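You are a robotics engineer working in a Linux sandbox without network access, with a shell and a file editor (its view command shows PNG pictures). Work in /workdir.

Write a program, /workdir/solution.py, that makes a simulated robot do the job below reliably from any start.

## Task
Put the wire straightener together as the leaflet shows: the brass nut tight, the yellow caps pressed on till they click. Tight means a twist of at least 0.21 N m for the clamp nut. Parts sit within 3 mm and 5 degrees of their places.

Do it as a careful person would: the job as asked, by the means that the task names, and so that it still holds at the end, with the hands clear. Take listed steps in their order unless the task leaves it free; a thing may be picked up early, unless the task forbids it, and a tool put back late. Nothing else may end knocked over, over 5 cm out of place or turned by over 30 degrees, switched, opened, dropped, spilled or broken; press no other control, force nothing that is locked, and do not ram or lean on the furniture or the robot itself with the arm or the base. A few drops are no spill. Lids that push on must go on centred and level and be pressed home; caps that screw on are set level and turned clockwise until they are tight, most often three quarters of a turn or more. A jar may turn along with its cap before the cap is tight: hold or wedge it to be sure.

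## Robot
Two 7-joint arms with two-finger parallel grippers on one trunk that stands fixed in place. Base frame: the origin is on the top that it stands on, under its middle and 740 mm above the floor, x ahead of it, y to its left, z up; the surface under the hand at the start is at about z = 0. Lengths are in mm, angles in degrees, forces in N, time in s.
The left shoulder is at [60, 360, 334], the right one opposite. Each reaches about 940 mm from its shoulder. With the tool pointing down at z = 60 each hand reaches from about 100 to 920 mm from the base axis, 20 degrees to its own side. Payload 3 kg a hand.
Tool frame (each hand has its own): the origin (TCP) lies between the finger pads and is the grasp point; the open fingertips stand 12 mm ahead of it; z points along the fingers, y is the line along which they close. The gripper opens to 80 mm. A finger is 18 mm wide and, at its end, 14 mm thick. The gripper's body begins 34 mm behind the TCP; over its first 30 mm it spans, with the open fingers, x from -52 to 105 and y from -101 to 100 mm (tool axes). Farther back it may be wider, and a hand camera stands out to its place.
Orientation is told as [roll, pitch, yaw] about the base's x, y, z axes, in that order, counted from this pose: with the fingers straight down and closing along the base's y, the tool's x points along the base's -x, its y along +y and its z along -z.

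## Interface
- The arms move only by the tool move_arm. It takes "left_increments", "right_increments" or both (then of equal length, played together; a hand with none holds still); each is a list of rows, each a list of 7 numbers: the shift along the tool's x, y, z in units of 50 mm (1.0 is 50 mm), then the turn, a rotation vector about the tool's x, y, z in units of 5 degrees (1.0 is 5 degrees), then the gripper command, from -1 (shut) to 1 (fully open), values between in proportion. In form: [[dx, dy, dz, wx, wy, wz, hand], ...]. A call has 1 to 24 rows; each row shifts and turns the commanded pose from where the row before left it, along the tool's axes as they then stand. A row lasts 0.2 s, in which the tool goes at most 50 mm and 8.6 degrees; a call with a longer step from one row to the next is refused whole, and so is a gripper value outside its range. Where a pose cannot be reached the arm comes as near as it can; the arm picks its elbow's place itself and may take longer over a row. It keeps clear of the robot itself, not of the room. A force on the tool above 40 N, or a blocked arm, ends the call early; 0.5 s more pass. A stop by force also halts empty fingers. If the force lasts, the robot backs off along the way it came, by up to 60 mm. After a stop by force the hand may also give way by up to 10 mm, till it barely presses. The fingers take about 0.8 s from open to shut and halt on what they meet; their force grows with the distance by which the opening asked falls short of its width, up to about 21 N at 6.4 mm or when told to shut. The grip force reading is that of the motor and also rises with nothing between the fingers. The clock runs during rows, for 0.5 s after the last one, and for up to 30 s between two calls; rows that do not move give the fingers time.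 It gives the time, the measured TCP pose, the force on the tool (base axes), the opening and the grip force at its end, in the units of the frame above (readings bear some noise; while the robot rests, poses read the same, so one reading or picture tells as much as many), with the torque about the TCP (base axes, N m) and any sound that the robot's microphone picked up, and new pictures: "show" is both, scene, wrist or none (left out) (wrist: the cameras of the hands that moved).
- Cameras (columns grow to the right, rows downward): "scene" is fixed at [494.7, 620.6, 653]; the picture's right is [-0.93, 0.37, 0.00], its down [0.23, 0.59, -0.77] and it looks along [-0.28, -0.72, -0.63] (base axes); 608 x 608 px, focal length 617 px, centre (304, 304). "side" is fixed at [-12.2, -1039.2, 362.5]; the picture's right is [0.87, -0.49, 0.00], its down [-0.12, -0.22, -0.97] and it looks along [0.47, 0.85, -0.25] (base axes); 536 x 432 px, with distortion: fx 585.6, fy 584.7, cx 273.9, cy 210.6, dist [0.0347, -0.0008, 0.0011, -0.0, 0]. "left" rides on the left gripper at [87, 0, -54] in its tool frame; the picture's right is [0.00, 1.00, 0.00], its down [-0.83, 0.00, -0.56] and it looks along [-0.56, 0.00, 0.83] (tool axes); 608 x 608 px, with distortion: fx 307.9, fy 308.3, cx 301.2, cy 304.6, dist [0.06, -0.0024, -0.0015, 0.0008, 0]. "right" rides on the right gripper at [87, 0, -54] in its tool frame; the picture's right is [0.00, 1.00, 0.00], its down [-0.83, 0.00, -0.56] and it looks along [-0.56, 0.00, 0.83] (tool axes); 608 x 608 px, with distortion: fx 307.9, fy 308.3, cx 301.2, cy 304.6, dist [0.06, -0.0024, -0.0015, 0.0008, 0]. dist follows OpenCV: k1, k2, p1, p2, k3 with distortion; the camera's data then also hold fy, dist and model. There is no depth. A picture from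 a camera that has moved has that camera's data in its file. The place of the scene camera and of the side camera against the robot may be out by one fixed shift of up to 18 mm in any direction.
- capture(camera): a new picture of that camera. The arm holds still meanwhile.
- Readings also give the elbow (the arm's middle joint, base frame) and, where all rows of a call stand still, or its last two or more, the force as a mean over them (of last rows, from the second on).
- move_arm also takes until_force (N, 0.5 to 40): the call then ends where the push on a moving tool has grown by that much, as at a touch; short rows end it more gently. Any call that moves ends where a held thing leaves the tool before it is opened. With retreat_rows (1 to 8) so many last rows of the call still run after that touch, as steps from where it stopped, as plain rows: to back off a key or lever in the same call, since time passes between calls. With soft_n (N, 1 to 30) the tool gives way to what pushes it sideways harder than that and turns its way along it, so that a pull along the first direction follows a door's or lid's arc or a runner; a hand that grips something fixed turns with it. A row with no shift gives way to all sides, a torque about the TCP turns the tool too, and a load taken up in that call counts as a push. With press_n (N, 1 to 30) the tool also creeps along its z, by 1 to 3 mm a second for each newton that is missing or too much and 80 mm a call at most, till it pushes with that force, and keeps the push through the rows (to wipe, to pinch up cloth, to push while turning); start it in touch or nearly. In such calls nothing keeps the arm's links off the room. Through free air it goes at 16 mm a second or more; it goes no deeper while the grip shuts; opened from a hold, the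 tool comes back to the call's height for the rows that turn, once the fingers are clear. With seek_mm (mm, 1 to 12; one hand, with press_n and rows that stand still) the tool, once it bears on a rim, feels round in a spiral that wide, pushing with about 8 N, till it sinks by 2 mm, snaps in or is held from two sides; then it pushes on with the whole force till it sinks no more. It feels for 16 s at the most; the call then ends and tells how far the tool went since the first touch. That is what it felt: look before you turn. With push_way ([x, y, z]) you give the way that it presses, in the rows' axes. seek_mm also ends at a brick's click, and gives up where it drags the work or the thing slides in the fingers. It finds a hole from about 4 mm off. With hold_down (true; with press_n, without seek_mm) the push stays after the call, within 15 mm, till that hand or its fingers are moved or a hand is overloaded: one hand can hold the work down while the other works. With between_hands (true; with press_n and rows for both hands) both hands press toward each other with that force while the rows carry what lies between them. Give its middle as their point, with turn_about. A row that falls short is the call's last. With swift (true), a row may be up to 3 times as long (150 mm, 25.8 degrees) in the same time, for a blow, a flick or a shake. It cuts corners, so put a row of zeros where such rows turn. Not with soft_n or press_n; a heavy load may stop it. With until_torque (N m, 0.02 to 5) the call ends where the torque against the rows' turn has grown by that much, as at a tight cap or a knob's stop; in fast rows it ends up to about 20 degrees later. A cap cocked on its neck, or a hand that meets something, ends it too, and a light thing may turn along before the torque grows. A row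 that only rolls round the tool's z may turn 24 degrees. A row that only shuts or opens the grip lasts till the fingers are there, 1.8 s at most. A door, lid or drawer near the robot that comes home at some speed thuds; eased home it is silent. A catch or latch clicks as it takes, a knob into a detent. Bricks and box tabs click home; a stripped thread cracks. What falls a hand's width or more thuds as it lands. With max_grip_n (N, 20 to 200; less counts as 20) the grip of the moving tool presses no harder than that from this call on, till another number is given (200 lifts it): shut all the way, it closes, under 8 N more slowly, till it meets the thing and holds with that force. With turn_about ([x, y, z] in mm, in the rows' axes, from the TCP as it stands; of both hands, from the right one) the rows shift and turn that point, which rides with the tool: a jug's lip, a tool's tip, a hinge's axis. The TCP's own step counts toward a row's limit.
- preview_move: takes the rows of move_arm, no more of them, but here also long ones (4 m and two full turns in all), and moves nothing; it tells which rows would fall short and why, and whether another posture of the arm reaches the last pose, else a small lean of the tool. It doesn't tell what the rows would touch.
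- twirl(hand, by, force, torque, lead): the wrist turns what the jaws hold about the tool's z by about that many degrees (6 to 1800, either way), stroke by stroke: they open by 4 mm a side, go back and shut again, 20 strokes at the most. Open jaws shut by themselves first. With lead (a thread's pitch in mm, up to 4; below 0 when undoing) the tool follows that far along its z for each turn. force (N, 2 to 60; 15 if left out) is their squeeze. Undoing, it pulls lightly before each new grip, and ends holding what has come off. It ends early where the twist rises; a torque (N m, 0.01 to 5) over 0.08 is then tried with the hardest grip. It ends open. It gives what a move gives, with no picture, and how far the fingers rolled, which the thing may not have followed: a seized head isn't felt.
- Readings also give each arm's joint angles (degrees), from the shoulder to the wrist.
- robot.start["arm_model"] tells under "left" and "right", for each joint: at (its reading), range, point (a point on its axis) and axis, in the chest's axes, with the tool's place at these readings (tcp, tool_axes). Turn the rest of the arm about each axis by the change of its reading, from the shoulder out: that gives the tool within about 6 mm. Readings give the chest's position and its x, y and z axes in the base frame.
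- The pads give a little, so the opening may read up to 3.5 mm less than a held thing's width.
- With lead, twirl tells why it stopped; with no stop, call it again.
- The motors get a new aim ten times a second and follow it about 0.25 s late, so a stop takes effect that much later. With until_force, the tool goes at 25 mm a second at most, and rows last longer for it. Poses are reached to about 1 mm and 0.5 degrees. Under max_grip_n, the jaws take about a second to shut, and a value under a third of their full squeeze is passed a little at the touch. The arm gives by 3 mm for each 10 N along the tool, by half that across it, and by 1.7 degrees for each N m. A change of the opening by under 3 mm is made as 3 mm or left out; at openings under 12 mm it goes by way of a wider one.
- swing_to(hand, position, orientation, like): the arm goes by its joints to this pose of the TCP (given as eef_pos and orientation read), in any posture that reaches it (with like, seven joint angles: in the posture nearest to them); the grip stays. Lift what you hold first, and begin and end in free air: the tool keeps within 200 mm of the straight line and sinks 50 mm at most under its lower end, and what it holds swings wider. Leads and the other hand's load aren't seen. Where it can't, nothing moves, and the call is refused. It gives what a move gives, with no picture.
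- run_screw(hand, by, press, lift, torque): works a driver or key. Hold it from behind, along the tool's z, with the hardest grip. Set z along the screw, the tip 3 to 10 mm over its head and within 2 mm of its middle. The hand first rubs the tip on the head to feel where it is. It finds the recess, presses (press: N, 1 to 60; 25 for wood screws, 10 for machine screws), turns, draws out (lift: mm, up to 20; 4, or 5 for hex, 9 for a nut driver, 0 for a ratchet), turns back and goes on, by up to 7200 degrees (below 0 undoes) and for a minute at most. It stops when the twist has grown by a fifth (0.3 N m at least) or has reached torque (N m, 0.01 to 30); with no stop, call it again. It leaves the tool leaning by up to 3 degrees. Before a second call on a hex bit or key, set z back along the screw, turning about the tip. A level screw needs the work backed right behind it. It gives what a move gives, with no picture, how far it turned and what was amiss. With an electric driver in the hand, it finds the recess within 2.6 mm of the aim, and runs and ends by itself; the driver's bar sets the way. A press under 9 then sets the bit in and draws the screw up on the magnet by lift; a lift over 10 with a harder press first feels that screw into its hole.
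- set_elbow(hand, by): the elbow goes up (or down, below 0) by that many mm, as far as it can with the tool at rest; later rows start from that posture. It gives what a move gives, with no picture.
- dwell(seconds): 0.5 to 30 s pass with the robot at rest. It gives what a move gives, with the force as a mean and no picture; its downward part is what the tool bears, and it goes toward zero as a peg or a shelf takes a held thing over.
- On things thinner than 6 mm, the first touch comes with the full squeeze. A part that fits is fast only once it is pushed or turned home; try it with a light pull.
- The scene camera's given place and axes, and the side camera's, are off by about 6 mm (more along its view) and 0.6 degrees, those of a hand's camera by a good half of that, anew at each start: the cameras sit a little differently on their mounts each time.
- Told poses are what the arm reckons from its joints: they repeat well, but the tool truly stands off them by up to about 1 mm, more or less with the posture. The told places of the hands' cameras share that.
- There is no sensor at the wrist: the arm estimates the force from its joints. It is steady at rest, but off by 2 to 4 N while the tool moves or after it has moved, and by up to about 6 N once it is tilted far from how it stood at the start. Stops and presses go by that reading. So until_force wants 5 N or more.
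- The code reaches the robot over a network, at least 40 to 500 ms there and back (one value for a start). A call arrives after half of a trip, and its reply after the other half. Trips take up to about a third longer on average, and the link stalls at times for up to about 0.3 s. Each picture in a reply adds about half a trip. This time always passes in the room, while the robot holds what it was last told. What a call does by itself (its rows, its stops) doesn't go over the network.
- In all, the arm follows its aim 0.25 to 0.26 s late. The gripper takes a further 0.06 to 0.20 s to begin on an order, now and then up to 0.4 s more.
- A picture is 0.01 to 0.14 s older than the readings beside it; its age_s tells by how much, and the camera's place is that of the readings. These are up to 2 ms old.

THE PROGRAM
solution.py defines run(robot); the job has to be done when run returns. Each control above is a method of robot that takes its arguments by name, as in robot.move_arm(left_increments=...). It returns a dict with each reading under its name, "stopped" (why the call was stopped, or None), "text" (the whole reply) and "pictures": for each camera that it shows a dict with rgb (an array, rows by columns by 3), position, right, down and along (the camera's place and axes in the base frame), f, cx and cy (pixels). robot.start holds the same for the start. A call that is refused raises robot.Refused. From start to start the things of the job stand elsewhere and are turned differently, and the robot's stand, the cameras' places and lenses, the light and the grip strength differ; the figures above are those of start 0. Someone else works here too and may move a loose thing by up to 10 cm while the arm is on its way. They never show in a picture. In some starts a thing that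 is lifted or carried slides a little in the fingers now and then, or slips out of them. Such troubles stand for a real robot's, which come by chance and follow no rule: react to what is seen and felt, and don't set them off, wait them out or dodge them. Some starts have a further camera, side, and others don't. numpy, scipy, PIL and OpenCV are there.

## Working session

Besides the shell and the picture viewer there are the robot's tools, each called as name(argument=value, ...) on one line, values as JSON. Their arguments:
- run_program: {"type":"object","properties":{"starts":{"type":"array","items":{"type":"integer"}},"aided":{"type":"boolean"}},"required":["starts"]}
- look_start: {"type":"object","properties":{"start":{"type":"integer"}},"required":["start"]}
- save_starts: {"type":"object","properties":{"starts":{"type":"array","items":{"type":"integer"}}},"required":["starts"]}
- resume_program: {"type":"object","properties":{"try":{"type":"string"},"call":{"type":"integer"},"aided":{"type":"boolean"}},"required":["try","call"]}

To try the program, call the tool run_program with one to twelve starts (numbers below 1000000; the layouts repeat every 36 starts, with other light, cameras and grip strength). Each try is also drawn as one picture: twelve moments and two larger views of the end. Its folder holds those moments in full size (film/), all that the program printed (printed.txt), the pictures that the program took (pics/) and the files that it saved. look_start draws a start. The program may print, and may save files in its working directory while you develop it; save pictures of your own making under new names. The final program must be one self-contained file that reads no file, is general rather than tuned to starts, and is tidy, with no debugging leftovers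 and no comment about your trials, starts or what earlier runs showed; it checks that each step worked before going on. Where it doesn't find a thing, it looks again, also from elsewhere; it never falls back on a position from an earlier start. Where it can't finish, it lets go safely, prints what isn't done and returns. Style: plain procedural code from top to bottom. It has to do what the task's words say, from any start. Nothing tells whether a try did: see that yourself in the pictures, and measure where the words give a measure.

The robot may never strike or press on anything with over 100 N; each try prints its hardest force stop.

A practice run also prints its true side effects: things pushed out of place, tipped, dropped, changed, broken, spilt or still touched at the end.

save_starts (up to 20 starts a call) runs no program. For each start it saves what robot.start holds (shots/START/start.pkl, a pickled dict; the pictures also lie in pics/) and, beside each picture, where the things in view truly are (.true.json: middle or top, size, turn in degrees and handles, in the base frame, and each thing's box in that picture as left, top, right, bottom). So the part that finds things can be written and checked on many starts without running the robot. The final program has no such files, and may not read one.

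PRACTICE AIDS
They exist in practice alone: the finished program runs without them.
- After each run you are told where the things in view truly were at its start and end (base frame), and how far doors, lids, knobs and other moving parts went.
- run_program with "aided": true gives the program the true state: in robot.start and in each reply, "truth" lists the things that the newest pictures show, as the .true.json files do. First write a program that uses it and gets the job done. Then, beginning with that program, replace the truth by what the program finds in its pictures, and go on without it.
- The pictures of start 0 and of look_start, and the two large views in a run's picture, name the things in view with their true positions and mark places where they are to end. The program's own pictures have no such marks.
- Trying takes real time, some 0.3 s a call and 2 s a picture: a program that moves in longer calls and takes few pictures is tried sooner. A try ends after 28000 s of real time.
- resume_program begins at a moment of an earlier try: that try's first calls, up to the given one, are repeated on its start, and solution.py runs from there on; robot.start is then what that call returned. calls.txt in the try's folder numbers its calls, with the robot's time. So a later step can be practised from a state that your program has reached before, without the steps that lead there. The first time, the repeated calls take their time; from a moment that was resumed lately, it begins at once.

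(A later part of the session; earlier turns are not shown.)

```bash
cd /workdir && ls && wc -l src/*.py && cat src/10_head.py src/20_arm.py
```

```text
__pycache__
dev
pics
runs
shots
solution.py
src
start0
  145 src/10_head.py
  340 src/20_arm.py
  235 src/30_see.py
  200 src/40_find.py
   86 src/50_survey.py
  189 src/60_plan.py
  253 src/70_handle.py
  100 src/90_run.py
 1548 total
"""Assembles the wire straightener in the leaflet's order.

Slide, clamp nut, three rollers on the plate, two on the slide, five caps, two wire guides.
Lengths are in mm and angles in degrees; a pose is a 4 x 4 matrix in the base frame.
"""
from types import SimpleNamespace

import cv2
import numpy as np
from scipy.ndimage import map_coordinates
from scipy.optimize import least_squares
from scipy.spatial.distance import cdist
from scipy.spatial.transform import Rotation

HANDS = ("left", "right")
OTHER = {"left": "right", "right": "left"}
SIDE = {"left": 1.0, "right": -1.0}

# The plate's frame lies on the table under its middle, y along it, x toward the slide's pins.
PLATE_TOP = 16.0
PLATE_STUDS = [(-31.5, y) for y in (-64.0, 0.0, 64.0)]
SLIDE_STUDS = [(4.5, y) for y in (-32.0, 32.0)]
PINS = [(37.5, y) for y in (-42.0, 0.0, 42.0)]
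SOCKETS = [(-13.5, y) for y in (-118.0, 118.0)]
BOLTS = [(x, y) for x in (-48.5, 48.5) for y in (-135.4, 135.4)]

# A part's frame lies in the middle of its underside.
HEIGHT = {"slide": 37.0, "nut": 36.0, "roller": 16.0, "cap": 15.0, "guide": 34.0}
COUNT = {"slide": 1, "nut": 1, "roller": 5, "cap": 5, "guide": 2}
ROUND = ("nut", "roller", "cap")

# How a part can lie: its turn about its own axis, and how far its top has then tipped toward +x.
UPRIGHT, UPTURNED = (0, 0), (0, 180)
FALLEN = {"slide": [], "nut": [(0, 78), UPTURNED], "roller": [(0, 90)], "cap": [(0, 90), UPTURNED],
          "guide": [(0, 90), (90, 90), UPTURNED]}

# The leaflet's steps: each part's seat in the plate's frame as x, y, z and yaw.
STEPS = ([("slide", (21.5, 0.0, PLATE_TOP, 0.0)), ("nut", (37.5, 0.0, 28.0, 0.0))]
         + [("roller", (x, y, 28.0, 0.0)) for x, y in PLATE_STUDS + SLIDE_STUDS]
         + [("cap", (x, y, 44.0, 0.0)) for x, y in PLATE_STUDS + SLIDE_STUDS]
         + [("guide", (x, y, PLATE_TOP, 90.0)) for x, y in SOCKETS])

LEAFLET_HALF_WIDTH, LEAFLET_DEPTH, LEAFLET_HEIGHT, LEAFLET_RUN = 210.0, 193.0, 265.0, 135.0

S = SimpleNamespace()


# ---------------------------------------------------------------- poses

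def frame(x=0.0, y=0.0, z=0.0, yaw=0.0, pitch=0.0, roll=0.0):
    pose = np.eye(4)
    pose[:3, :3] = Rotation.from_euler("xyz", [roll, pitch, yaw], degrees=True).as_matrix()
    pose[:3, 3] = x, y, z
    return pose


DOWN = frame(pitch=180)


def nudge(step):
    """The pose made of a shift and a rotation vector."""
    pose = np.eye(4)
    pose[:3, :3] = Rotation.from_rotvec(step[3:], degrees=True).as_matrix()
    pose[:3, 3] = step[:3]
    return pose


def step_between(a, b):
    """Shift and rotation vector that lead from a to b, in the axes of a."""
    d = np.linalg.inv(a) @ b
    return np.r_[d[:3, 3], Rotation.from_matrix(d[:3, :3]).as_rotvec(degrees=True)]


def apply(pose, points):
    return points @ pose[:3, :3].T + pose[:3, 3]


def raised(pose, by):
    return frame(z=by) @ pose


def yaw_of(pose):
    return np.degrees(np.arctan2(-pose[0, 1], pose[1, 1]))


def wrap(angle, period=360.0):
    return (angle + period / 2) % period - period / 2


def apart(a, b):
    return np.linalg.norm(a[:2, 3] - b[:2, 3])


def ring(x, y, z, radius, n=32):
    a = np.linspace(0, 2 * np.pi, n, endpoint=False)
    return np.c_[x + radius * np.cos(a), y + radius * np.sin(a), np.full(n, z)]


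def grid(*axes):
    return np.stack(np.meshgrid(*axes, indexing="ij"), -1).reshape(-1, len(axes)).astype(float)


def lathed(*rings, at=(0, 0)):
    return np.vstack([ring(*at, z, radius, 48) for z, radius in rings])


# ---------------------------------------------------------------- parts

SOLID = {"slide": grid([-29, 29], [-56, 56], [0, 12]), "nut": lathed((0, 11.25), (20, 15.6), (36, 15.6)),
         "roller": lathed((0, 20), (16, 20)), "cap": lathed((0, 11), (15, 11)), "guide": grid([-8, 8], [-14, 14], [0, 34])}


def new_part(kind, pose, lie=UPRIGHT):
    """A part whose pose is a level frame on the ground under its middle."""
    return SimpleNamespace(kind=kind, pose=pose, lie=lie, score=0.0)


def own_frame(part):
    """The part's own frame as seen from its pose."""
    turn = frame(pitch=part.lie[1]) @ frame(yaw=part.lie[0])
    corners = apply(turn, SOLID[part.kind])
    low, high = corners.min(0), corners.max(0)
    return frame(*-(low + high)[:2] / 2, -low[2]) @ turn


def solid_of(part):
    return apply(own_frame(part), SOLID[part.kind])


def on_its_side(lie):
    return lie not in (UPRIGHT, UPTURNED)


def turns_of(part):
    """The turns about the vertical after which a part looks the same."""
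    if part.kind == "slide" or on_its_side(part.lie):
        return (0,)
    return range(0, 360, 15) if part.kind in ROUND else (0, 180)


def alike(a, b):
    """Whether two parts are of one kind and lie in the same way."""
    turn = min(abs(wrap(yaw_of(a.pose) + t - yaw_of(b.pose))) for t in turns_of(a))
    return a.kind == b.kind and a.lie == b.lie and turn < 45


# ---------------------------------------------------------------- kinematics

def forward(hand, q):
    """Tool poses, joint points and joint axes for rows of joint angles."""
    model = S.model[hand]
    angle = np.radians(np.atleast_2d(q) - model["at"])
    turn = np.tile(np.eye(3), (len(angle), 1, 1))
    shift = np.tile(S.chest, (len(angle), 1))
    points, axes = [], []
    for j, (point, axis) in enumerate(zip(model["point"], model["axis"])):
        points.append(turn @ point + shift)
        axes.append(turn @ axis)
        k = np.cross(np.eye(3), axis / np.linalg.norm(axis))
        a = angle[:, j, None, None]
        turn = turn @ (np.eye(3) + np.sin(a) * k + (1 - np.cos(a)) * (k @ k))
        shift = points[-1] - turn @ point
    tool = np.tile(np.eye(4), (len(angle), 1, 1))
    tool[:, :3, :3] = turn @ model["tool_axes"].T
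    tool[:, :3, 3] = turn @ model["tcp"] + shift
    return tool, np.stack(points, 1), np.stack(axes, 1)


def inverse(hand, q, goal, rounds=25, spare=4.0):
    """Moves each row of joint angles to the goal by least motion; tells which rows got there."""
    low, high = S.model[hand]["range"].T + [[spare], [-spare]]
    q = np.clip(np.atleast_2d(q), low, high)
    for _ in range(rounds + 1):
        tool, points, axes = forward(hand, q)
        turn = goal[..., :3, :3] @ tool[:, :3, :3].transpose(0, 2, 1)
        error = np.c_[(goal[..., :3, 3] - tool[:, :3, 3]) / 300, Rotation.from_matrix(turn).as_rotvec()]
        there = np.abs(error).max(1) < 1e-3
        if there.all():
            break
        columns = np.concatenate([np.cross(axes, tool[:, None, :3, 3] - points) / 300, axes], 2)
        for _ in range(2):
            square = columns.transpose(0, 2, 1) @ columns + 2e-4 * np.eye(6)
            step = np.degrees(columns @ np.linalg.solve(square, error[..., None]))[..., 0]
            stuck = ((q <= low) & (step < 0)) | ((q >= high) & (step > 0))
            columns = columns * ~stuck[..., None]
        q = np.clip(q + step / np.maximum(1, np.abs(step).max(1, keepdims=True) / 20), low, high)
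    return q, there


def awkwardness(hand, q):
    """Grows near the joints' ends and with a swung elbow or a flipped wrist."""
    low, high = S.model[hand]["range"].T
    cramped = np.maximum(0, 22 - np.minimum(q - low, high - q))
    swung = np.abs(np.sin(np.radians(q[:, 1])) * np.sin(np.radians(q[:, 2])))
    return (cramped ** 2).sum(1) / 10 + 40 * swung + 0.05 * np.abs(q[:, 2]) + 0.15 * np.abs(q[:, 4])


def postures(hand, goal):
    """Distinct joint angles that put the tool at the goal, the easiest first."""
    x, y = goal[:2, 3] - S.model[hand]["point"][0][:2]
    bearing = -SIDE[hand] * np.degrees(np.arctan2(y, x))
    seeds = [[0, 10, 0, 130, 0, 55], [0, 50, 0, 70, 0, 60]]
    for s in (1, -1):
        seeds += [[0, 20, 10 * s, 157, 145 * s, -8], [-20 * s, 20, 35 * s, 158, 145 * s, -15],
                  [0, 20, 12 * s, 160, 100 * s, -5], [-35 * s, 35, 45 * s, 130, -25 * s, 50],
                  [-55 * s, 55, 65 * s, 150, -60 * s, 45]]
    q = np.c_[seeds, np.zeros(len(seeds))]
    q[:, 6] = wrap(bearing + SIDE[hand] * yaw_of(goal) - q[:, 4] + 45) - 45
    q[:, 0] += bearing
    q, there = inverse(hand, q, goal)
    q = q[there]
    kept = []
    for row in q[np.argsort(awkwardness(hand, q))]:
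        if all(np.abs(row - k).max() > 12 for k in kept):
            kept.append(row)
    return kept


# ---------------------------------------------------------------- clearance

def hand_balls(opening):
    """The hand as balls (x, y, z, radius) in the tool frame."""
    half = opening / 2
    balls = [grid([-14, 0, 14], np.linspace(-95, 95, 18), [-44], [8]),
             grid([0], np.linspace(-80, 80, 7), [-64, -95], [24]),
             grid([-44], [-9, 9], [-58, -76], [10]), grid([-52], [-16, 16], [-50, -83], [3]),
             grid([0], [0], [-125, -165, -205, -250], [47]),
             [[0, -66, -138, 30], [65, 0, -79, 9], [48, 0, -87, 9]]]
    for s in (1, -1):
        balls += [grid([-6, 0, 6], [s * (half + 3), s * (half + 11)], [9, 2, -6], [3]),
                  grid([-4, 4], [s * (half + 14)], [-17], [7]), grid([-4, 4], [s * (half + 19)], [-29], [7]),
                  [[92, 11 * s, -60, 8], [100, 11 * s, -72, 8], [83, 11 * s, -66, 8]]]
    return np.vstack(balls)


def link_balls(points, axes):
    """Balls round the shoulder and upper arm, and round the elbow, forearm and wrist."""
    def ball(centre, radius):
        return np.c_[centre, np.full(len(centre), radius)]

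    shoulder, elbow, wrist = points[:, 1], points[:, 3], points[:, 4]
    upper = [ball(shoulder + k * axes[:, 1], 62) for k in (-70, 0, 70)]
    upper += [ball(shoulder + t * (points[:, 2] - shoulder), 66) for t in (0.25, 0.5, 0.75)]
    back = axes[:, 4] * np.sign(((elbow - wrist) * axes[:, 4]).sum(1, keepdims=True))
    lower = [ball(elbow + k * axes[:, 3], 62) for k in (-52, 52)]
    lower += [ball(wrist + k * back, 60) for k in (310, 250, 200)]
    lower += [ball(wrist + k * back + aside * axes[:, 5], radius)
              for k, aside, radius in ((140, 55, 48), (75, 78, 44), (0, 78, 52), (0, 8, 52))]
    return np.stack(upper, 1), np.stack(lower, 1)


def block(pose, x, y, half_x, half_y, radius, top):
    """An upright solid on the table: a rectangle widened by a radius."""
    return np.r_[apply(pose, np.array([x, y, 0.0]))[:2], yaw_of(pose), half_x, half_y, radius, pose[2, 3] + top]


def part_blocks(part):
    pose = part.pose
    if part.kind == "slide":
        return [block(pose, 0, 0, 29, 56, 0, 12)] + [block(pose, -17, y, 0, 0, 5, 37) for y in (-32, 32)]
    half_x, half_y, top = solid_of(part).max(0)
    if len(turns_of(part)) > 2:
        return [block(pose, 0, 0, 0, 0, half_x, top)]
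    return [block(pose, 0, 0, half_x, half_y, 0, top)]


def obstacles(but=None):
    """Everything low that stands on the table."""
    blocks = [block(np.eye(4), 0, 0, 0, 0, 50, 60), block(np.eye(4), -25, 0, 90, 22, 3, 110)]
    if S.plate is not None:
        blocks += [block(S.plate, 0, 0, 62.5, 150, 0, PLATE_TOP)]
        blocks += [block(S.plate, x, y, 0, 0, r, top) for x, y in PLATE_STUDS for r, top in ((5, 53), (10, 28))]
        blocks += [block(S.plate, x, y, 0, 0, 4, 40) for x, y in PINS]
        blocks += [block(S.plate, x, y, 19.5, 13.5, 0, 28) for x, y in SOCKETS]
        blocks += [block(S.plate, x, y, 0, 0, 8, 22) for x, y in BOLTS]
    for part in S.loose + S.fitted:
        if part is not but:
            blocks += part_blocks(part)
    return np.array(blocks)


def beside(points, solid):
    """How far points lie outside a block's ground plan."""
    x, y, yaw, half_x, half_y, radius, _ = solid
    local = np.abs((points[..., :2] - [x, y]) @ frame(yaw=yaw)[:2, :2]) - [half_x, half_y]
    return np.linalg.norm(np.maximum(local, 0), axis=-1) - radius


def gap_to_blocks(balls, blocks):
    gap = np.inf
    balls = balls[balls[:, 2] - balls[:, 3] < blocks[:, 6].max() + 30]
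    for solid in blocks:
        near = balls[np.linalg.norm(balls[:, :2] - solid[:2], axis=1) - balls[:, 3] < solid[3:6].sum() + 30]
        if len(near):
            outside = np.hypot(np.maximum(beside(near, solid), 0), np.maximum(near[:, 2] - solid[6], 0))
            gap = min(gap, (outside - near[:, 3]).min())
    return gap


def gap_to_leaflet(balls):
    """Until the leaflet is found, all that is lower than its top counts as taken."""
    if S.leaflet is None:
        return (balls[:, 2] - balls[:, 3] - LEAFLET_HEIGHT)[balls[:, 0] + balls[:, 3] > 380].min(initial=np.inf)
    x, y, z = apply(np.linalg.inv(S.leaflet), balls[:, :3]).T
    before = (z * LEAFLET_RUN - x * LEAFLET_HEIGHT) / np.hypot(LEAFLET_RUN, LEAFLET_HEIGHT)
    profile = np.max([before, z - LEAFLET_HEIGHT, x - LEAFLET_DEPTH], 0)
    outside = np.hypot(np.maximum(profile, 0), np.maximum(np.abs(y) - LEAFLET_HALF_WIDTH, 0))
    return (outside - balls[:, 3]).min()


def gap_to_trunk(balls):
    """To the zones that the robot keeps free round the feet of its arms and its mast."""
    feet = [block(np.eye(4), *S.model[h]["point"][0][:2], 0, 0, radius, top)
            for h in HANDS for radius, top in ((103, 190), (90, 330))]
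    mast = np.hypot(balls[:, 0] + 0.11 * np.maximum(balls[:, 2] - 60, 0), balls[:, 1]) - 28 - balls[:, 3]
    return min(gap_to_blocks(balls, np.array(feet)), mast.min())


def place_balls(tools, balls):
    """The balls as they stand at each of the tool's poses."""
    centres = balls[:, :3] @ tools[:, :3, :3].transpose(0, 2, 1) + tools[:, None, :3, 3]
    return np.dstack([centres, np.tile(balls[:, 3], (len(tools), 1))])


def gap_between(a, b):
    """The least distance between two sets of balls, posture by posture."""
    return (np.linalg.norm(a[:, :, None, :3] - b[:, None, :, :3], axis=3) - a[:, :, None, 3] - b[:, None, :, 3]).min()


def gap_to_things(balls, blocks):
    return min(gap_to_blocks(balls, blocks), gap_to_leaflet(balls) - 5, (balls[:, 2] - balls[:, 3]).min())


def arm_gaps(hand, q, balls, blocks, other):
    """How far an arm at rows of joint angles keeps from the things, and from the zones round the robot's own parts."""
    tools, points, axes = forward(hand, q)
    upper, lower = link_balls(points, axes)
    bulk = place_balls(tools, balls[balls[:, 3] > 7.5])
    low = np.hstack([lower, place_balls(tools, balls)]).reshape(-1, 4)
    mine, theirs = np.hstack([upper, lower, bulk]).reshape(-1, 4), whole_arm(OTHER[hand], other)
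    between = (cdist(mine[:, :3], theirs[:, :3]) - mine[:, 3:] - theirs[:, 3]).min()
    robot = min(gap_to_trunk(low), between - 20, gap_between(bulk, upper) - 17, gap_between(lower[:, 5:], upper) - 10)
    return np.array([gap_to_things(low, blocks), robot])


def whole_arm(hand, q):
    tools, points, axes = forward(hand, q)
    balls = hand_balls(80)
    return np.hstack([*link_balls(points, axes), place_balls(tools, balls[balls[:, 3] > 8])])[0]


# ---------------------------------------------------------------- moving

PARKED = np.array([10.0, -45, 0, 115, 0, 110, -20])
ROW_UNITS = np.array([50, 50, 50, 5, 5, 5])


def joints(hand):
    return np.array(S.reading[hand + "_joint angles"], float)


def tool_pose(hand):
    roll, pitch, yaw = S.reading[hand + "_orientation"]
    return frame(*S.reading[hand + "_eef_pos"], yaw, pitch, roll) @ DOWN


def width(hand):
    return S.reading[hand + "_gripper_width"]


def note_reply(reply):
    """Keeps a reply's readings and any click; returns why the call was stopped, if it was."""
    S.reading = reply
    S.clicked |= any(line.startswith("heard") and ("snap" in line or "click" in line)
                     for line in reply["text"].splitlines())
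    if reply['stopped'] or 'heard' in reply['text']: print('      !', (reply['stopped'] or '')[:110], [l for l in reply['text'].splitlines() if l.startswith('heard')]) #D
    return reply["stopped"]


def rows_for(hand, goal, stride):
    step = step_between(tool_pose(hand), goal)
    n = int(max(1, np.ceil(np.linalg.norm(step[:3]) / stride), np.ceil(np.linalg.norm(step[3:]) / 6)))
    turns = [Rotation.from_rotvec(step[3:] * i / n, degrees=True) for i in range(n)]
    return [np.r_[t.inv().apply(step[:3]), step[3:]] / n / ROW_UNITS for t in turns]


def play(hand, rows, **options):
    """Runs rows of shifts and turns with the present grip; returns why they stopped early, if so."""
    rows = [[float(v) for v in row] + [float(S.opening[hand] / 40 - 1)] for row in rows]
    for i in range(0, len(rows), 24):
        if note_reply(S.robot.move_arm(**{hand + "_increments": rows[i:i + 24]}, **options)):
            break
    return S.reading["stopped"]


def move(hand, goal, stride=20.0, **options):
    """Goes straight to a pose. A plain move that ends short, as one does after a push, is taken up again."""
    stopped = play(hand, rows_for(hand, goal, stride), **options)
    if not stopped and not options and np.linalg.norm(step_between(tool_pose(hand), goal)[:3]) > 2:
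        stopped = play(hand, rows_for(hand, goal, stride))
    return stopped


def set_jaws(hand, opening):
    if opening != S.opening[hand]:
        S.opening[hand] = opening
        play(hand, np.zeros((2, 6)))


def press(hand, force, rows=8, **options):
    return play(hand, np.zeros((rows, 6)), press_n=force, **options)


def subdivided(path, stride):
    """The postures after the first along a path, no farther apart than the stride."""
    legs = [np.linspace(a, b, int(np.abs(b - a).max() / stride) + 2)[1:] for a, b in zip(path, path[1:])]
    return np.vstack(legs)


def stopover(hand, q, spread):
    """A posture near q, higher and shifted at random."""
    shift = frame(*S.random.normal(0, 110 * spread, 2), 25 + 200 * spread * S.random.random())
    goal = shift @ forward(hand, q)[0][0]
    return inverse(hand, q + S.random.normal(0, 14 * spread, 7), goal, rounds=4, spare=10)[0][0]


def shunned(hand, q):
    """Whether one of these postures is near one that the arm could not get to."""
    return any(h == hand and (np.abs(np.atleast_2d(q) - failed).max(1) < 10).any() for h, failed in S.shunned)


def find_route(hand, start, end, balls, tries=250):
    """Clear waypoints between two postures: direct if possible, else by stopovers."""
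    blocks, other = obstacles(), joints(OTHER[hand])
    wanted = np.minimum([8, 0], arm_gaps(hand, np.array([start, end]), balls, blocks, other) - 0.5)
    for attempt in range(tries):
        shares = [[], [0.5], [0.0, 1.0]][attempt] if attempt < 3 else np.sort(S.random.random(attempt % 2 + 1))
        stops = [stopover(hand, start + share * (end - start), min(1, attempt / 40)) for share in shares]
        corners = [start, *stops, end]
        route = subdivided(corners, 30)
        if not shunned(hand, route[:-1]) and all((arm_gaps(hand, path, balls, blocks, other) >= wanted).all()
                                                 for path in (route, subdivided(corners, 1.5))):
            return route
    return None


def swing(hand, q):
    """Goes to a posture nearby: by the joints or, where that is refused, by the tool's poses on the same way."""
    tools = forward(hand, subdivided([joints(hand), q], 1.5))[0]
    angles = Rotation.from_matrix((tools[-1] @ DOWN)[:3, :3]).as_euler("xyz", degrees=True)
    try:
        note_reply(S.robot.swing_to(hand=hand, position=tools[-1, :3, 3].tolist(), orientation=angles.tolist(),
                                    like=q.tolist()))
    except S.robot.Refused:
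        play(hand, [step_between(a, b) / ROW_UNITS for a, b in zip([tool_pose(hand), *tools], tools)])
    return not S.reading["stopped"] and np.abs(step_between(tool_pose(hand), tools[-1])).max() < 4


def travel(hand, q):
    """Takes the arm, with what it holds, to a posture by a clear route."""
    balls = np.vstack([hand_balls(width(hand))] + [load_of(part) for part in S.held if part.hand == hand])
    for _ in range(3):
        if np.abs(joints(hand) - q).max() < 1:
            return True
        route = find_route(hand, joints(hand), q, balls)
        failed = q if route is None else next((waypoint for waypoint in route if not swing(hand, waypoint)), None)
        if failed is None or not all(map(holding, S.held)):
            return failed is None
        print('    way barred', route is None, failed.round()) #D
        S.shunned.append((hand, failed))
        if shunned(hand, q):
            break
    return False


def park(hand):
    return np.abs(joints(hand) - PARKED).max() < 8 or travel(hand, PARKED)


def go_to(hand, goal):
    """Takes the empty hand to a pose in free air, with the other arm out of the way."""
    park(OTHER[hand])
    balls, blocks, other = hand_balls(width(hand)), obstacles(), joints(OTHER[hand])
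    return any((arm_gaps(hand, q, balls, blocks, other) >= [10, 0]).all() and travel(hand, q)
               for q in postures(hand, goal)[:3] if awkwardness(hand, q[None])[0] < 90)
```

```bash
cd /workdir && cat src/70_handle.py src/90_run.py
```

```text
# ---------------------------------------------------------------- taking and putting down

def relocate(view, part):
    """Measures a loose part anew; tells whether it still lies about where and how it did."""
    before = new_part(part.kind, part.pose, part.lie)
    take_stock(view)
    view.screens = obstacles(part)
    shape = shape_of(view, before, before.pose)
    if alike(before, part) and len(find_edges(view, shape, before.pose, 1)[0]) >= 15:
        turn = 3 * (len(turns_of(part)) <= 2)
        part.pose, share = fit(view, shape, before.pose, [3, 3, 0.4, 0, 0, turn], [12, 7, 4, 2])
        print('    relocate', part.kind, part.lie, round(share, 2), step_between(before.pose, part.pose).round(1)[[0, 1, 2, 5]]) #D
        if share < (0.45 if part.lie == UPRIGHT else 0.35):
            forget(part)
    return alike(before, part) and any(p is part for p in S.loose)


def load_of(part):
    """A held part as balls in the tool frame."""
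    solid = solid_of(part)
    spans = [np.linspace(a + 6, b - 6, 2 + int((b - a) / 20)) for a, b in zip(solid.min(0), solid.max(0))]
    balls = grid(*spans, [7])
    return np.c_[apply(np.linalg.inv(part.grip), balls[:, :3]), balls[:, 3]]


def holding(part):
    return abs(width(part.hand) - part.width) < 4


def reach_for(plan):
    """Brings the open fingers round the plan's part by eye; tells whether they got there."""
    hand, part, way = plan.hand, plan.part, plan.take
    for back in (28, 0):
        if not relocate(look(hand), part):
            print('    not as thought', part.kind, part.lie) #D
            return False
        line = np.array([part.pose @ frame(yaw=way.turn) @ plan.grip.pose @ frame(z=-h) for h in (back, 0, 14, 28)])
        if hand_room(line, way.opening, obstacles(part)) < -1:
            print('    no room') #D
            return False
        stopped = move(hand, line[0], 15, until_force=12)
        if stopped or np.linalg.norm(step_between(tool_pose(hand), line[0])[:3]) > 3.5:
            print('    fell short', step_between(tool_pose(hand), line[0]).round(1)) #D
            S.shunned.append((hand, way.q))
            S.wariness += 0 if stopped else 3
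            return False
    return True


def take(plan):
    """Picks the plan's part up; tells whether it is in the hand."""
    hand, part, way = plan.hand, plan.part, plan.take
    park(OTHER[hand])
    set_jaws(hand, way.opening)
    if not travel(hand, way.q):
        return False
    hover = tool_pose(hand)
    if reach_for(plan):
        set_jaws(hand, 0)
        print('    grip', width(hand), S.reading[hand + '_grip_force']) #D
        part.hand, part.grip, part.width = hand, frame(yaw=way.turn) @ plan.grip.pose, width(hand)
        forget(part)
        if -5 < part.width - plan.grip.width < 2:
            S.held = [part]
        else:
            set_jaws(hand, way.opening)
    move(hand, hover)
    return bool(S.held) and holding(part)


def in_hand(view, part):
    """Measures how a held part sits in the fingers: sunk between them or, failing that, also shifted or tipped."""
    loose = [2, 0.7, 1, 0.1, 1.5, 1.0 * (part.kind == "slide")]
    sliding = loose if part.kind == "slide" else [0, 0.7, 1.5, 0, 0, 0]
    trials = [(sunk, 0, sliding, 0) for sunk in (0, 3, 6, 9)]
    trials += [(sunk, tipped, loose, 0.2) for tipped in (0, 7, -7, 16, -16, 26, -26) for sunk in (0, 4)]
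    best, pose = 0.35, view.tool @ np.linalg.inv(part.grip)
    for sunk, tipped, doubt, handicap in trials:
        start = view.tool @ frame(z=sunk, pitch=tipped) @ np.linalg.inv(part.grip)
        fitted, share = fit(view, shape_of(view, part, start), start, doubt, [8, 5, 3, 2], part.grip)
        if share - handicap > best + 0.05:
            best, pose = share - handicap, fitted
        if best > 0.7:
            break
    print('    in hand', round(best, 2), step_between(np.eye(4), np.linalg.inv(view.tool) @ pose @ part.grip).round(1), width(view.hand)) #D
    part.grip = np.linalg.inv(pose) @ view.tool


def let_go(part):
    """Opens the jaws a little and backs the hand out of reach of everything."""
    hand = part.hand
    set_jaws(hand, min(80, part.width + 7))
    S.held = []
    tool = tool_pose(hand)
    move(hand, tool @ frame(z=min(-30, (tool[2, 3] - CARRY_HEIGHT - 12) / -tool[2, 2])))


def put_down(part, way):
    """Sets a held part down on the table; tells whether it got there."""
    hand = part.hand
    if not travel(hand, way.q):
        return False
    in_hand(look(hand), part)
    goal = way.line[0]
    low = apply(goal @ np.linalg.inv(part.grip), solid_of(part))[:, 2].min()
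    if not move(hand, raised(goal, 8 - low), 15, until_force=12):
        move(hand, raised(goal, -2 - low), 2.5, until_force=6)
    if not holding(part):
        return False
    print('    put', (tool_pose(hand)[2, 3] - goal[2, 3]).round(1), low.round(1)) #D
    let_go(part)
    return True


def set_aside(part):
    """Gets rid of a held part on a free place; tells whether that worked."""
    for _ in range(3):
        way = holding(part) and way_to_spot(part.hand, part, new_grip(part.grip, part.width, (0,)))
        if way and put_down(part, way):
            return True
    return False


# ---------------------------------------------------------------- fitting parts

# How far above its seat a part first meets the plate's fittings, and how far above it comes to rest.
ENTRY = {"slide": 25.0, "nut": 12.0, "roller": 25.0, "cap": 9.0, "guide": 12.0}
REST = {"slide": 0.0, "nut": 8.0, "roller": 0.0, "cap": 1.8, "guide": 0.0}
PITCH = 1.25


def plate_in(view):
    """The plate's pose as this picture shows it, with the parts that are on it."""
    into_plate = np.linalg.inv(S.plate)
    shape = SHAPES["plate"] + [(apply(into_plate @ part.pose, corners), colour, least)
                               for part in S.fitted for corners, colour, least in shape_of(view, part, part.pose)]
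    pose, share = fit(view, shape, S.plate, [1.5, 1.5, 1, 0.15, 0.15, 0.3], [6, 3, 2])
    print('    plate', round(share, 2), step_between(S.plate, pose).round(1)) #D
    return pose


def height_over(hand, goal):
    return tool_pose(hand)[2, 3] - goal[2, 3]


def lower_onto(part, seat):
    """Lines the held part up with its seat by eye and lowers it; tells whether it went on."""
    hand, kind = part.hand, part.kind
    for first in (True, False):
        view = look(hand)
        if first:
            in_hand(view, part)
        cover(view, view.hidden, apply(view.tool @ np.linalg.inv(part.grip), solid_of(part)), 4)
        goal = plate_in(view) @ seat @ part.grip
        if move(hand, raised(goal, ENTRY[kind] + 5), 12, until_force=15) or not holding(part):
            return False
    move(hand, raised(goal, REST[kind] + 2), 4, until_force=12)
    press(hand, 8, 6)
    print('    rest', step_between(goal, tool_pose(hand)).round(1)[:3], S.reading[hand + '_wrist_force']) #D
    if holding(part) and height_over(hand, goal) > REST[kind] + 2:
        press(hand, 10, seek_mm=4)
        print('    seek', step_between(goal, tool_pose(hand)).round(1)[:3], S.reading[hand + '_wrist_force']) #D
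    return holding(part) and height_over(hand, goal) < REST[kind] + 2


def height_seen(hand, kind, seat, guess):
    """How far above its seat a picture shows a part, if it clearly does, and the seat's pose in that picture."""
    view = look(hand)
    seat = plate_in(view) @ seat
    view.screens = obstacles()
    shape = shape_of(view, new_part(kind, seat), seat)
    pose, share = fit(view, shape, raised(seat, guess), [0.3, 0.3, 4, 0, 0, 0], [10, 6, 4, 2])
    print('    seen', kind, round(share, 2), step_between(seat, pose).round(1)[:3]) #D
    return (step_between(seat, pose)[2] if share > 0.4 else None), seat


def push_home(hand, kind, seat, force):
    """Presses on a part's top with the fingertips; tells how far above its seat it then stands."""
    top = frame(-17, 0, 12) if kind == "slide" else frame(z=HEIGHT[kind])
    touch = frame(*(seat @ top)[:3, 3], yaw_of(tool_pose(hand))) @ frame(z=12) @ DOWN
    move(hand, raised(touch, 25))
    set_jaws(hand, 16 if kind == "roller" else 0)
    move(hand, raised(touch, -6), 4, until_force=8)
    if height_over(hand, touch) > -4:
        press(hand, min(force, 30))
        if force > 30:
            play(hand, [[0, 0, 0.02, 0, 0, 0]] * 6)
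    height = height_over(hand, touch)
    print('    pushed', kind, force, round(height, 1), S.reading[hand + '_wrist_force']) #D
    move(hand, raised(touch, 25))
    set_jaws(hand, 45)
    return height


def tighten(part, seat):
    """Runs the nut down its thread; tells whether the twist rose as asked with the nut on the slide."""
    hand, height, torque = part.hand, REST["nut"], 0.35
    for _ in range(8):
        stopped = note_reply(S.robot.twirl(hand=hand, by=1800, force=15, torque=torque, lead=PITCH)) or ""
        S.opening[hand] = width(hand)
        print('    twirl', S.reading['fingers rolled'], S.reading['strokes']) #D
        if height < 0.6:
            torque = max(0.27, torque - 0.04)
        height = max(0, height - PITCH * abs(S.reading["fingers rolled"]) / 360)
        seen, place = height_seen(hand, "nut", seat, height)
        height = height if seen is None else seen
        if "torque asked" in stopped and height < 1.5:
            return True
        move(hand, frame(*raised(place, height + 31)[:3, 3], yaw_of(tool_pose(hand))) @ DOWN, 3)
        if "torque asked" in stopped:
            note_reply(S.robot.twirl(hand=hand, by=-360, force=15, lead=-PITCH))
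    return False


def bring_to_seat(part, seat, way):
    """Sets a held part on its seat; tells whether it got there."""
    hand = part.hand
    if not travel(hand, way.q):
        return False
    hover = tool_pose(hand)
    turn = wrap(yaw_of(hover @ np.linalg.inv(part.grip)) - yaw_of(S.plate @ seat))
    turned = seat @ frame(yaw=min(turns_of(part), key=lambda t: abs(wrap(t - turn))))
    S.clicked = False
    for _ in range(3):
        if lower_onto(part, turned):
            return True
        move(hand, hover, 10)
        if not holding(part):
            break
    return False


def make_fast(part, seat):
    """Screws or presses a part home as its kind needs and lets go of it; tells whether it then sits right."""
    hand, kind = part.hand, part.kind
    tight = kind != "nut" or tighten(part, seat)
    if kind == "cap":
        press(hand, 30)
        print('    pressed', S.reading[hand + '_wrist_force']) #D
    let_go(part)
    height, place = height_seen(hand, kind, seat, 0)
    if kind == "cap":
        for force in (30, 40, 40):
            if not S.clicked:
                height = push_home(hand, kind, place, force)
        tight = S.clicked
    if height is None or abs(height) > 1.2:
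        height = push_home(hand, kind, place, 15)
    part.pose = S.plate @ seat
    S.fitted.append(part)
    return tight and abs(height) < 2


# ---------------------------------------------------------------- the job

def all_found():
    return not any(map(missing, COUNT))


def look_round(hand, place, least=0):
    """Takes stock round a place from several sides: so many times at least, and till no part is missing."""
    for yaw, tilt in ((0, 0), (80, 0), (-80, 0), (0, 30), (70, 30), (-70, 30)):
        goal = frame(*place[:2, 3], 0, pitch=tilt) @ frame(yaw=yaw) @ frame(-30, 0, 150 if least > 0 else 250) @ DOWN
        for eye in (hand, OTHER[hand]):
            if (least > 0 or not all_found()) and go_to(eye, goal):
                take_stock(look(eye))
                hand, least = eye, least - 1
                break
    print('    looked round', {k: missing(k) for k in COUNT if missing(k)}) #D


def find_again(hand):
    """Looks for what has been moved or has fallen, and at each such part from two sides."""
    known = list(S.loose)
    take_stock(look(hand))
    look_round(hand, tool_pose(hand))
    for part in [p for p in S.loose if all(p is not k for k in known)]:
        look_round(hand, part.pose, 2)
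        print('    found', part.kind, part.lie, part.pose[:3, 3].round(), round(yaw_of(part.pose)), round(part.score, 2)) #D


def search(kind):
    for hand in HANDS:
        sweep(hand, SWEEP + WIDER_SWEEP, lambda: not missing(kind))


def install(kind, seat):
    S.shunned, S.wariness = [], 2.0
    for attempt in range(14):
        S.whim = min(15.0 * attempt, 60.0)
        if not any(part.kind == kind for part in S.loose):
            search(kind)
        if not any(part.kind == kind for part in S.loose):
            _mark('notfound') #D
            return False
        plan = make_plan(kind, seat)
        if plan is None:
            print('  no plan') #D
            _mark('noplan') #D
            if S.wariness <= -2:
                return False
            S.shunned, S.wariness = [], -2.0
            continue
        hand, part = plan.hand, plan.part
        print('  plan', part.kind, part.lie, hand, round(plan.cost), part.pose[:2, 3].round(), 'lean', round(np.degrees(np.arccos(min(1, -plan.grip.pose[2, 2])))), 'w', round(plan.grip.width), '' if plan.seat else plan.put.line[0][:2, 3].round()) #D
        if take(plan):
            if not plan.seat:
                put_down(part, plan.put)
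            elif bring_to_seat(part, seat, plan.put):
                return make_fast(part, seat)
        if S.held and holding(part) and not set_aside(part) and holding(part):
            _mark('trouble') #D
            return False
        if S.held:
            print('  LOST', kind, tool_pose(hand)[:3, 3].round(), width(hand)) #D
            _mark('lost') #D
            S.held = []
            set_jaws(hand, 60)
            move(hand, raised(tool_pose(hand), max(0, CARRY_HEIGHT + 30 - tool_pose(hand)[2, 3])))
        if not all_found():
            find_again(hand)
    return False


def begin(robot):
    S.robot, S.reading = robot, robot.start
    S.model = {h: {k: np.array(v) for k, v in robot.start["arm_model"][h].items()} for h in HANDS}
    S.chest = np.array(robot.start["chest position"], float)
    S.opening = {h: 80.0 for h in HANDS}
    S.mount = {h: told_mount(h) for h in HANDS}
    S.tint = {}
    S.random, S.whim, S.wariness = np.random.default_rng(0), 0.0, 2.0
    S.plate = S.leaflet = None
    S.loose, S.held, S.fitted = [], [], []
    S.clicked, S.shunned = False, []


def assemble(first=0):
    for number, (kind, seat) in list(enumerate(STEPS))[first:]:
        _mark('step%d' % number) #D
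        if not install(kind, frame(*seat)):
            return f"the {kind} could not be fitted; {len(STEPS) - number} parts are not in place"
    return None


def run(robot):
    begin(robot)
    trouble = survey() or assemble()
    for hand in HANDS:
        park(hand)
    print(f"Not done: {trouble}." if trouble else "The wire straightener is assembled.")
```

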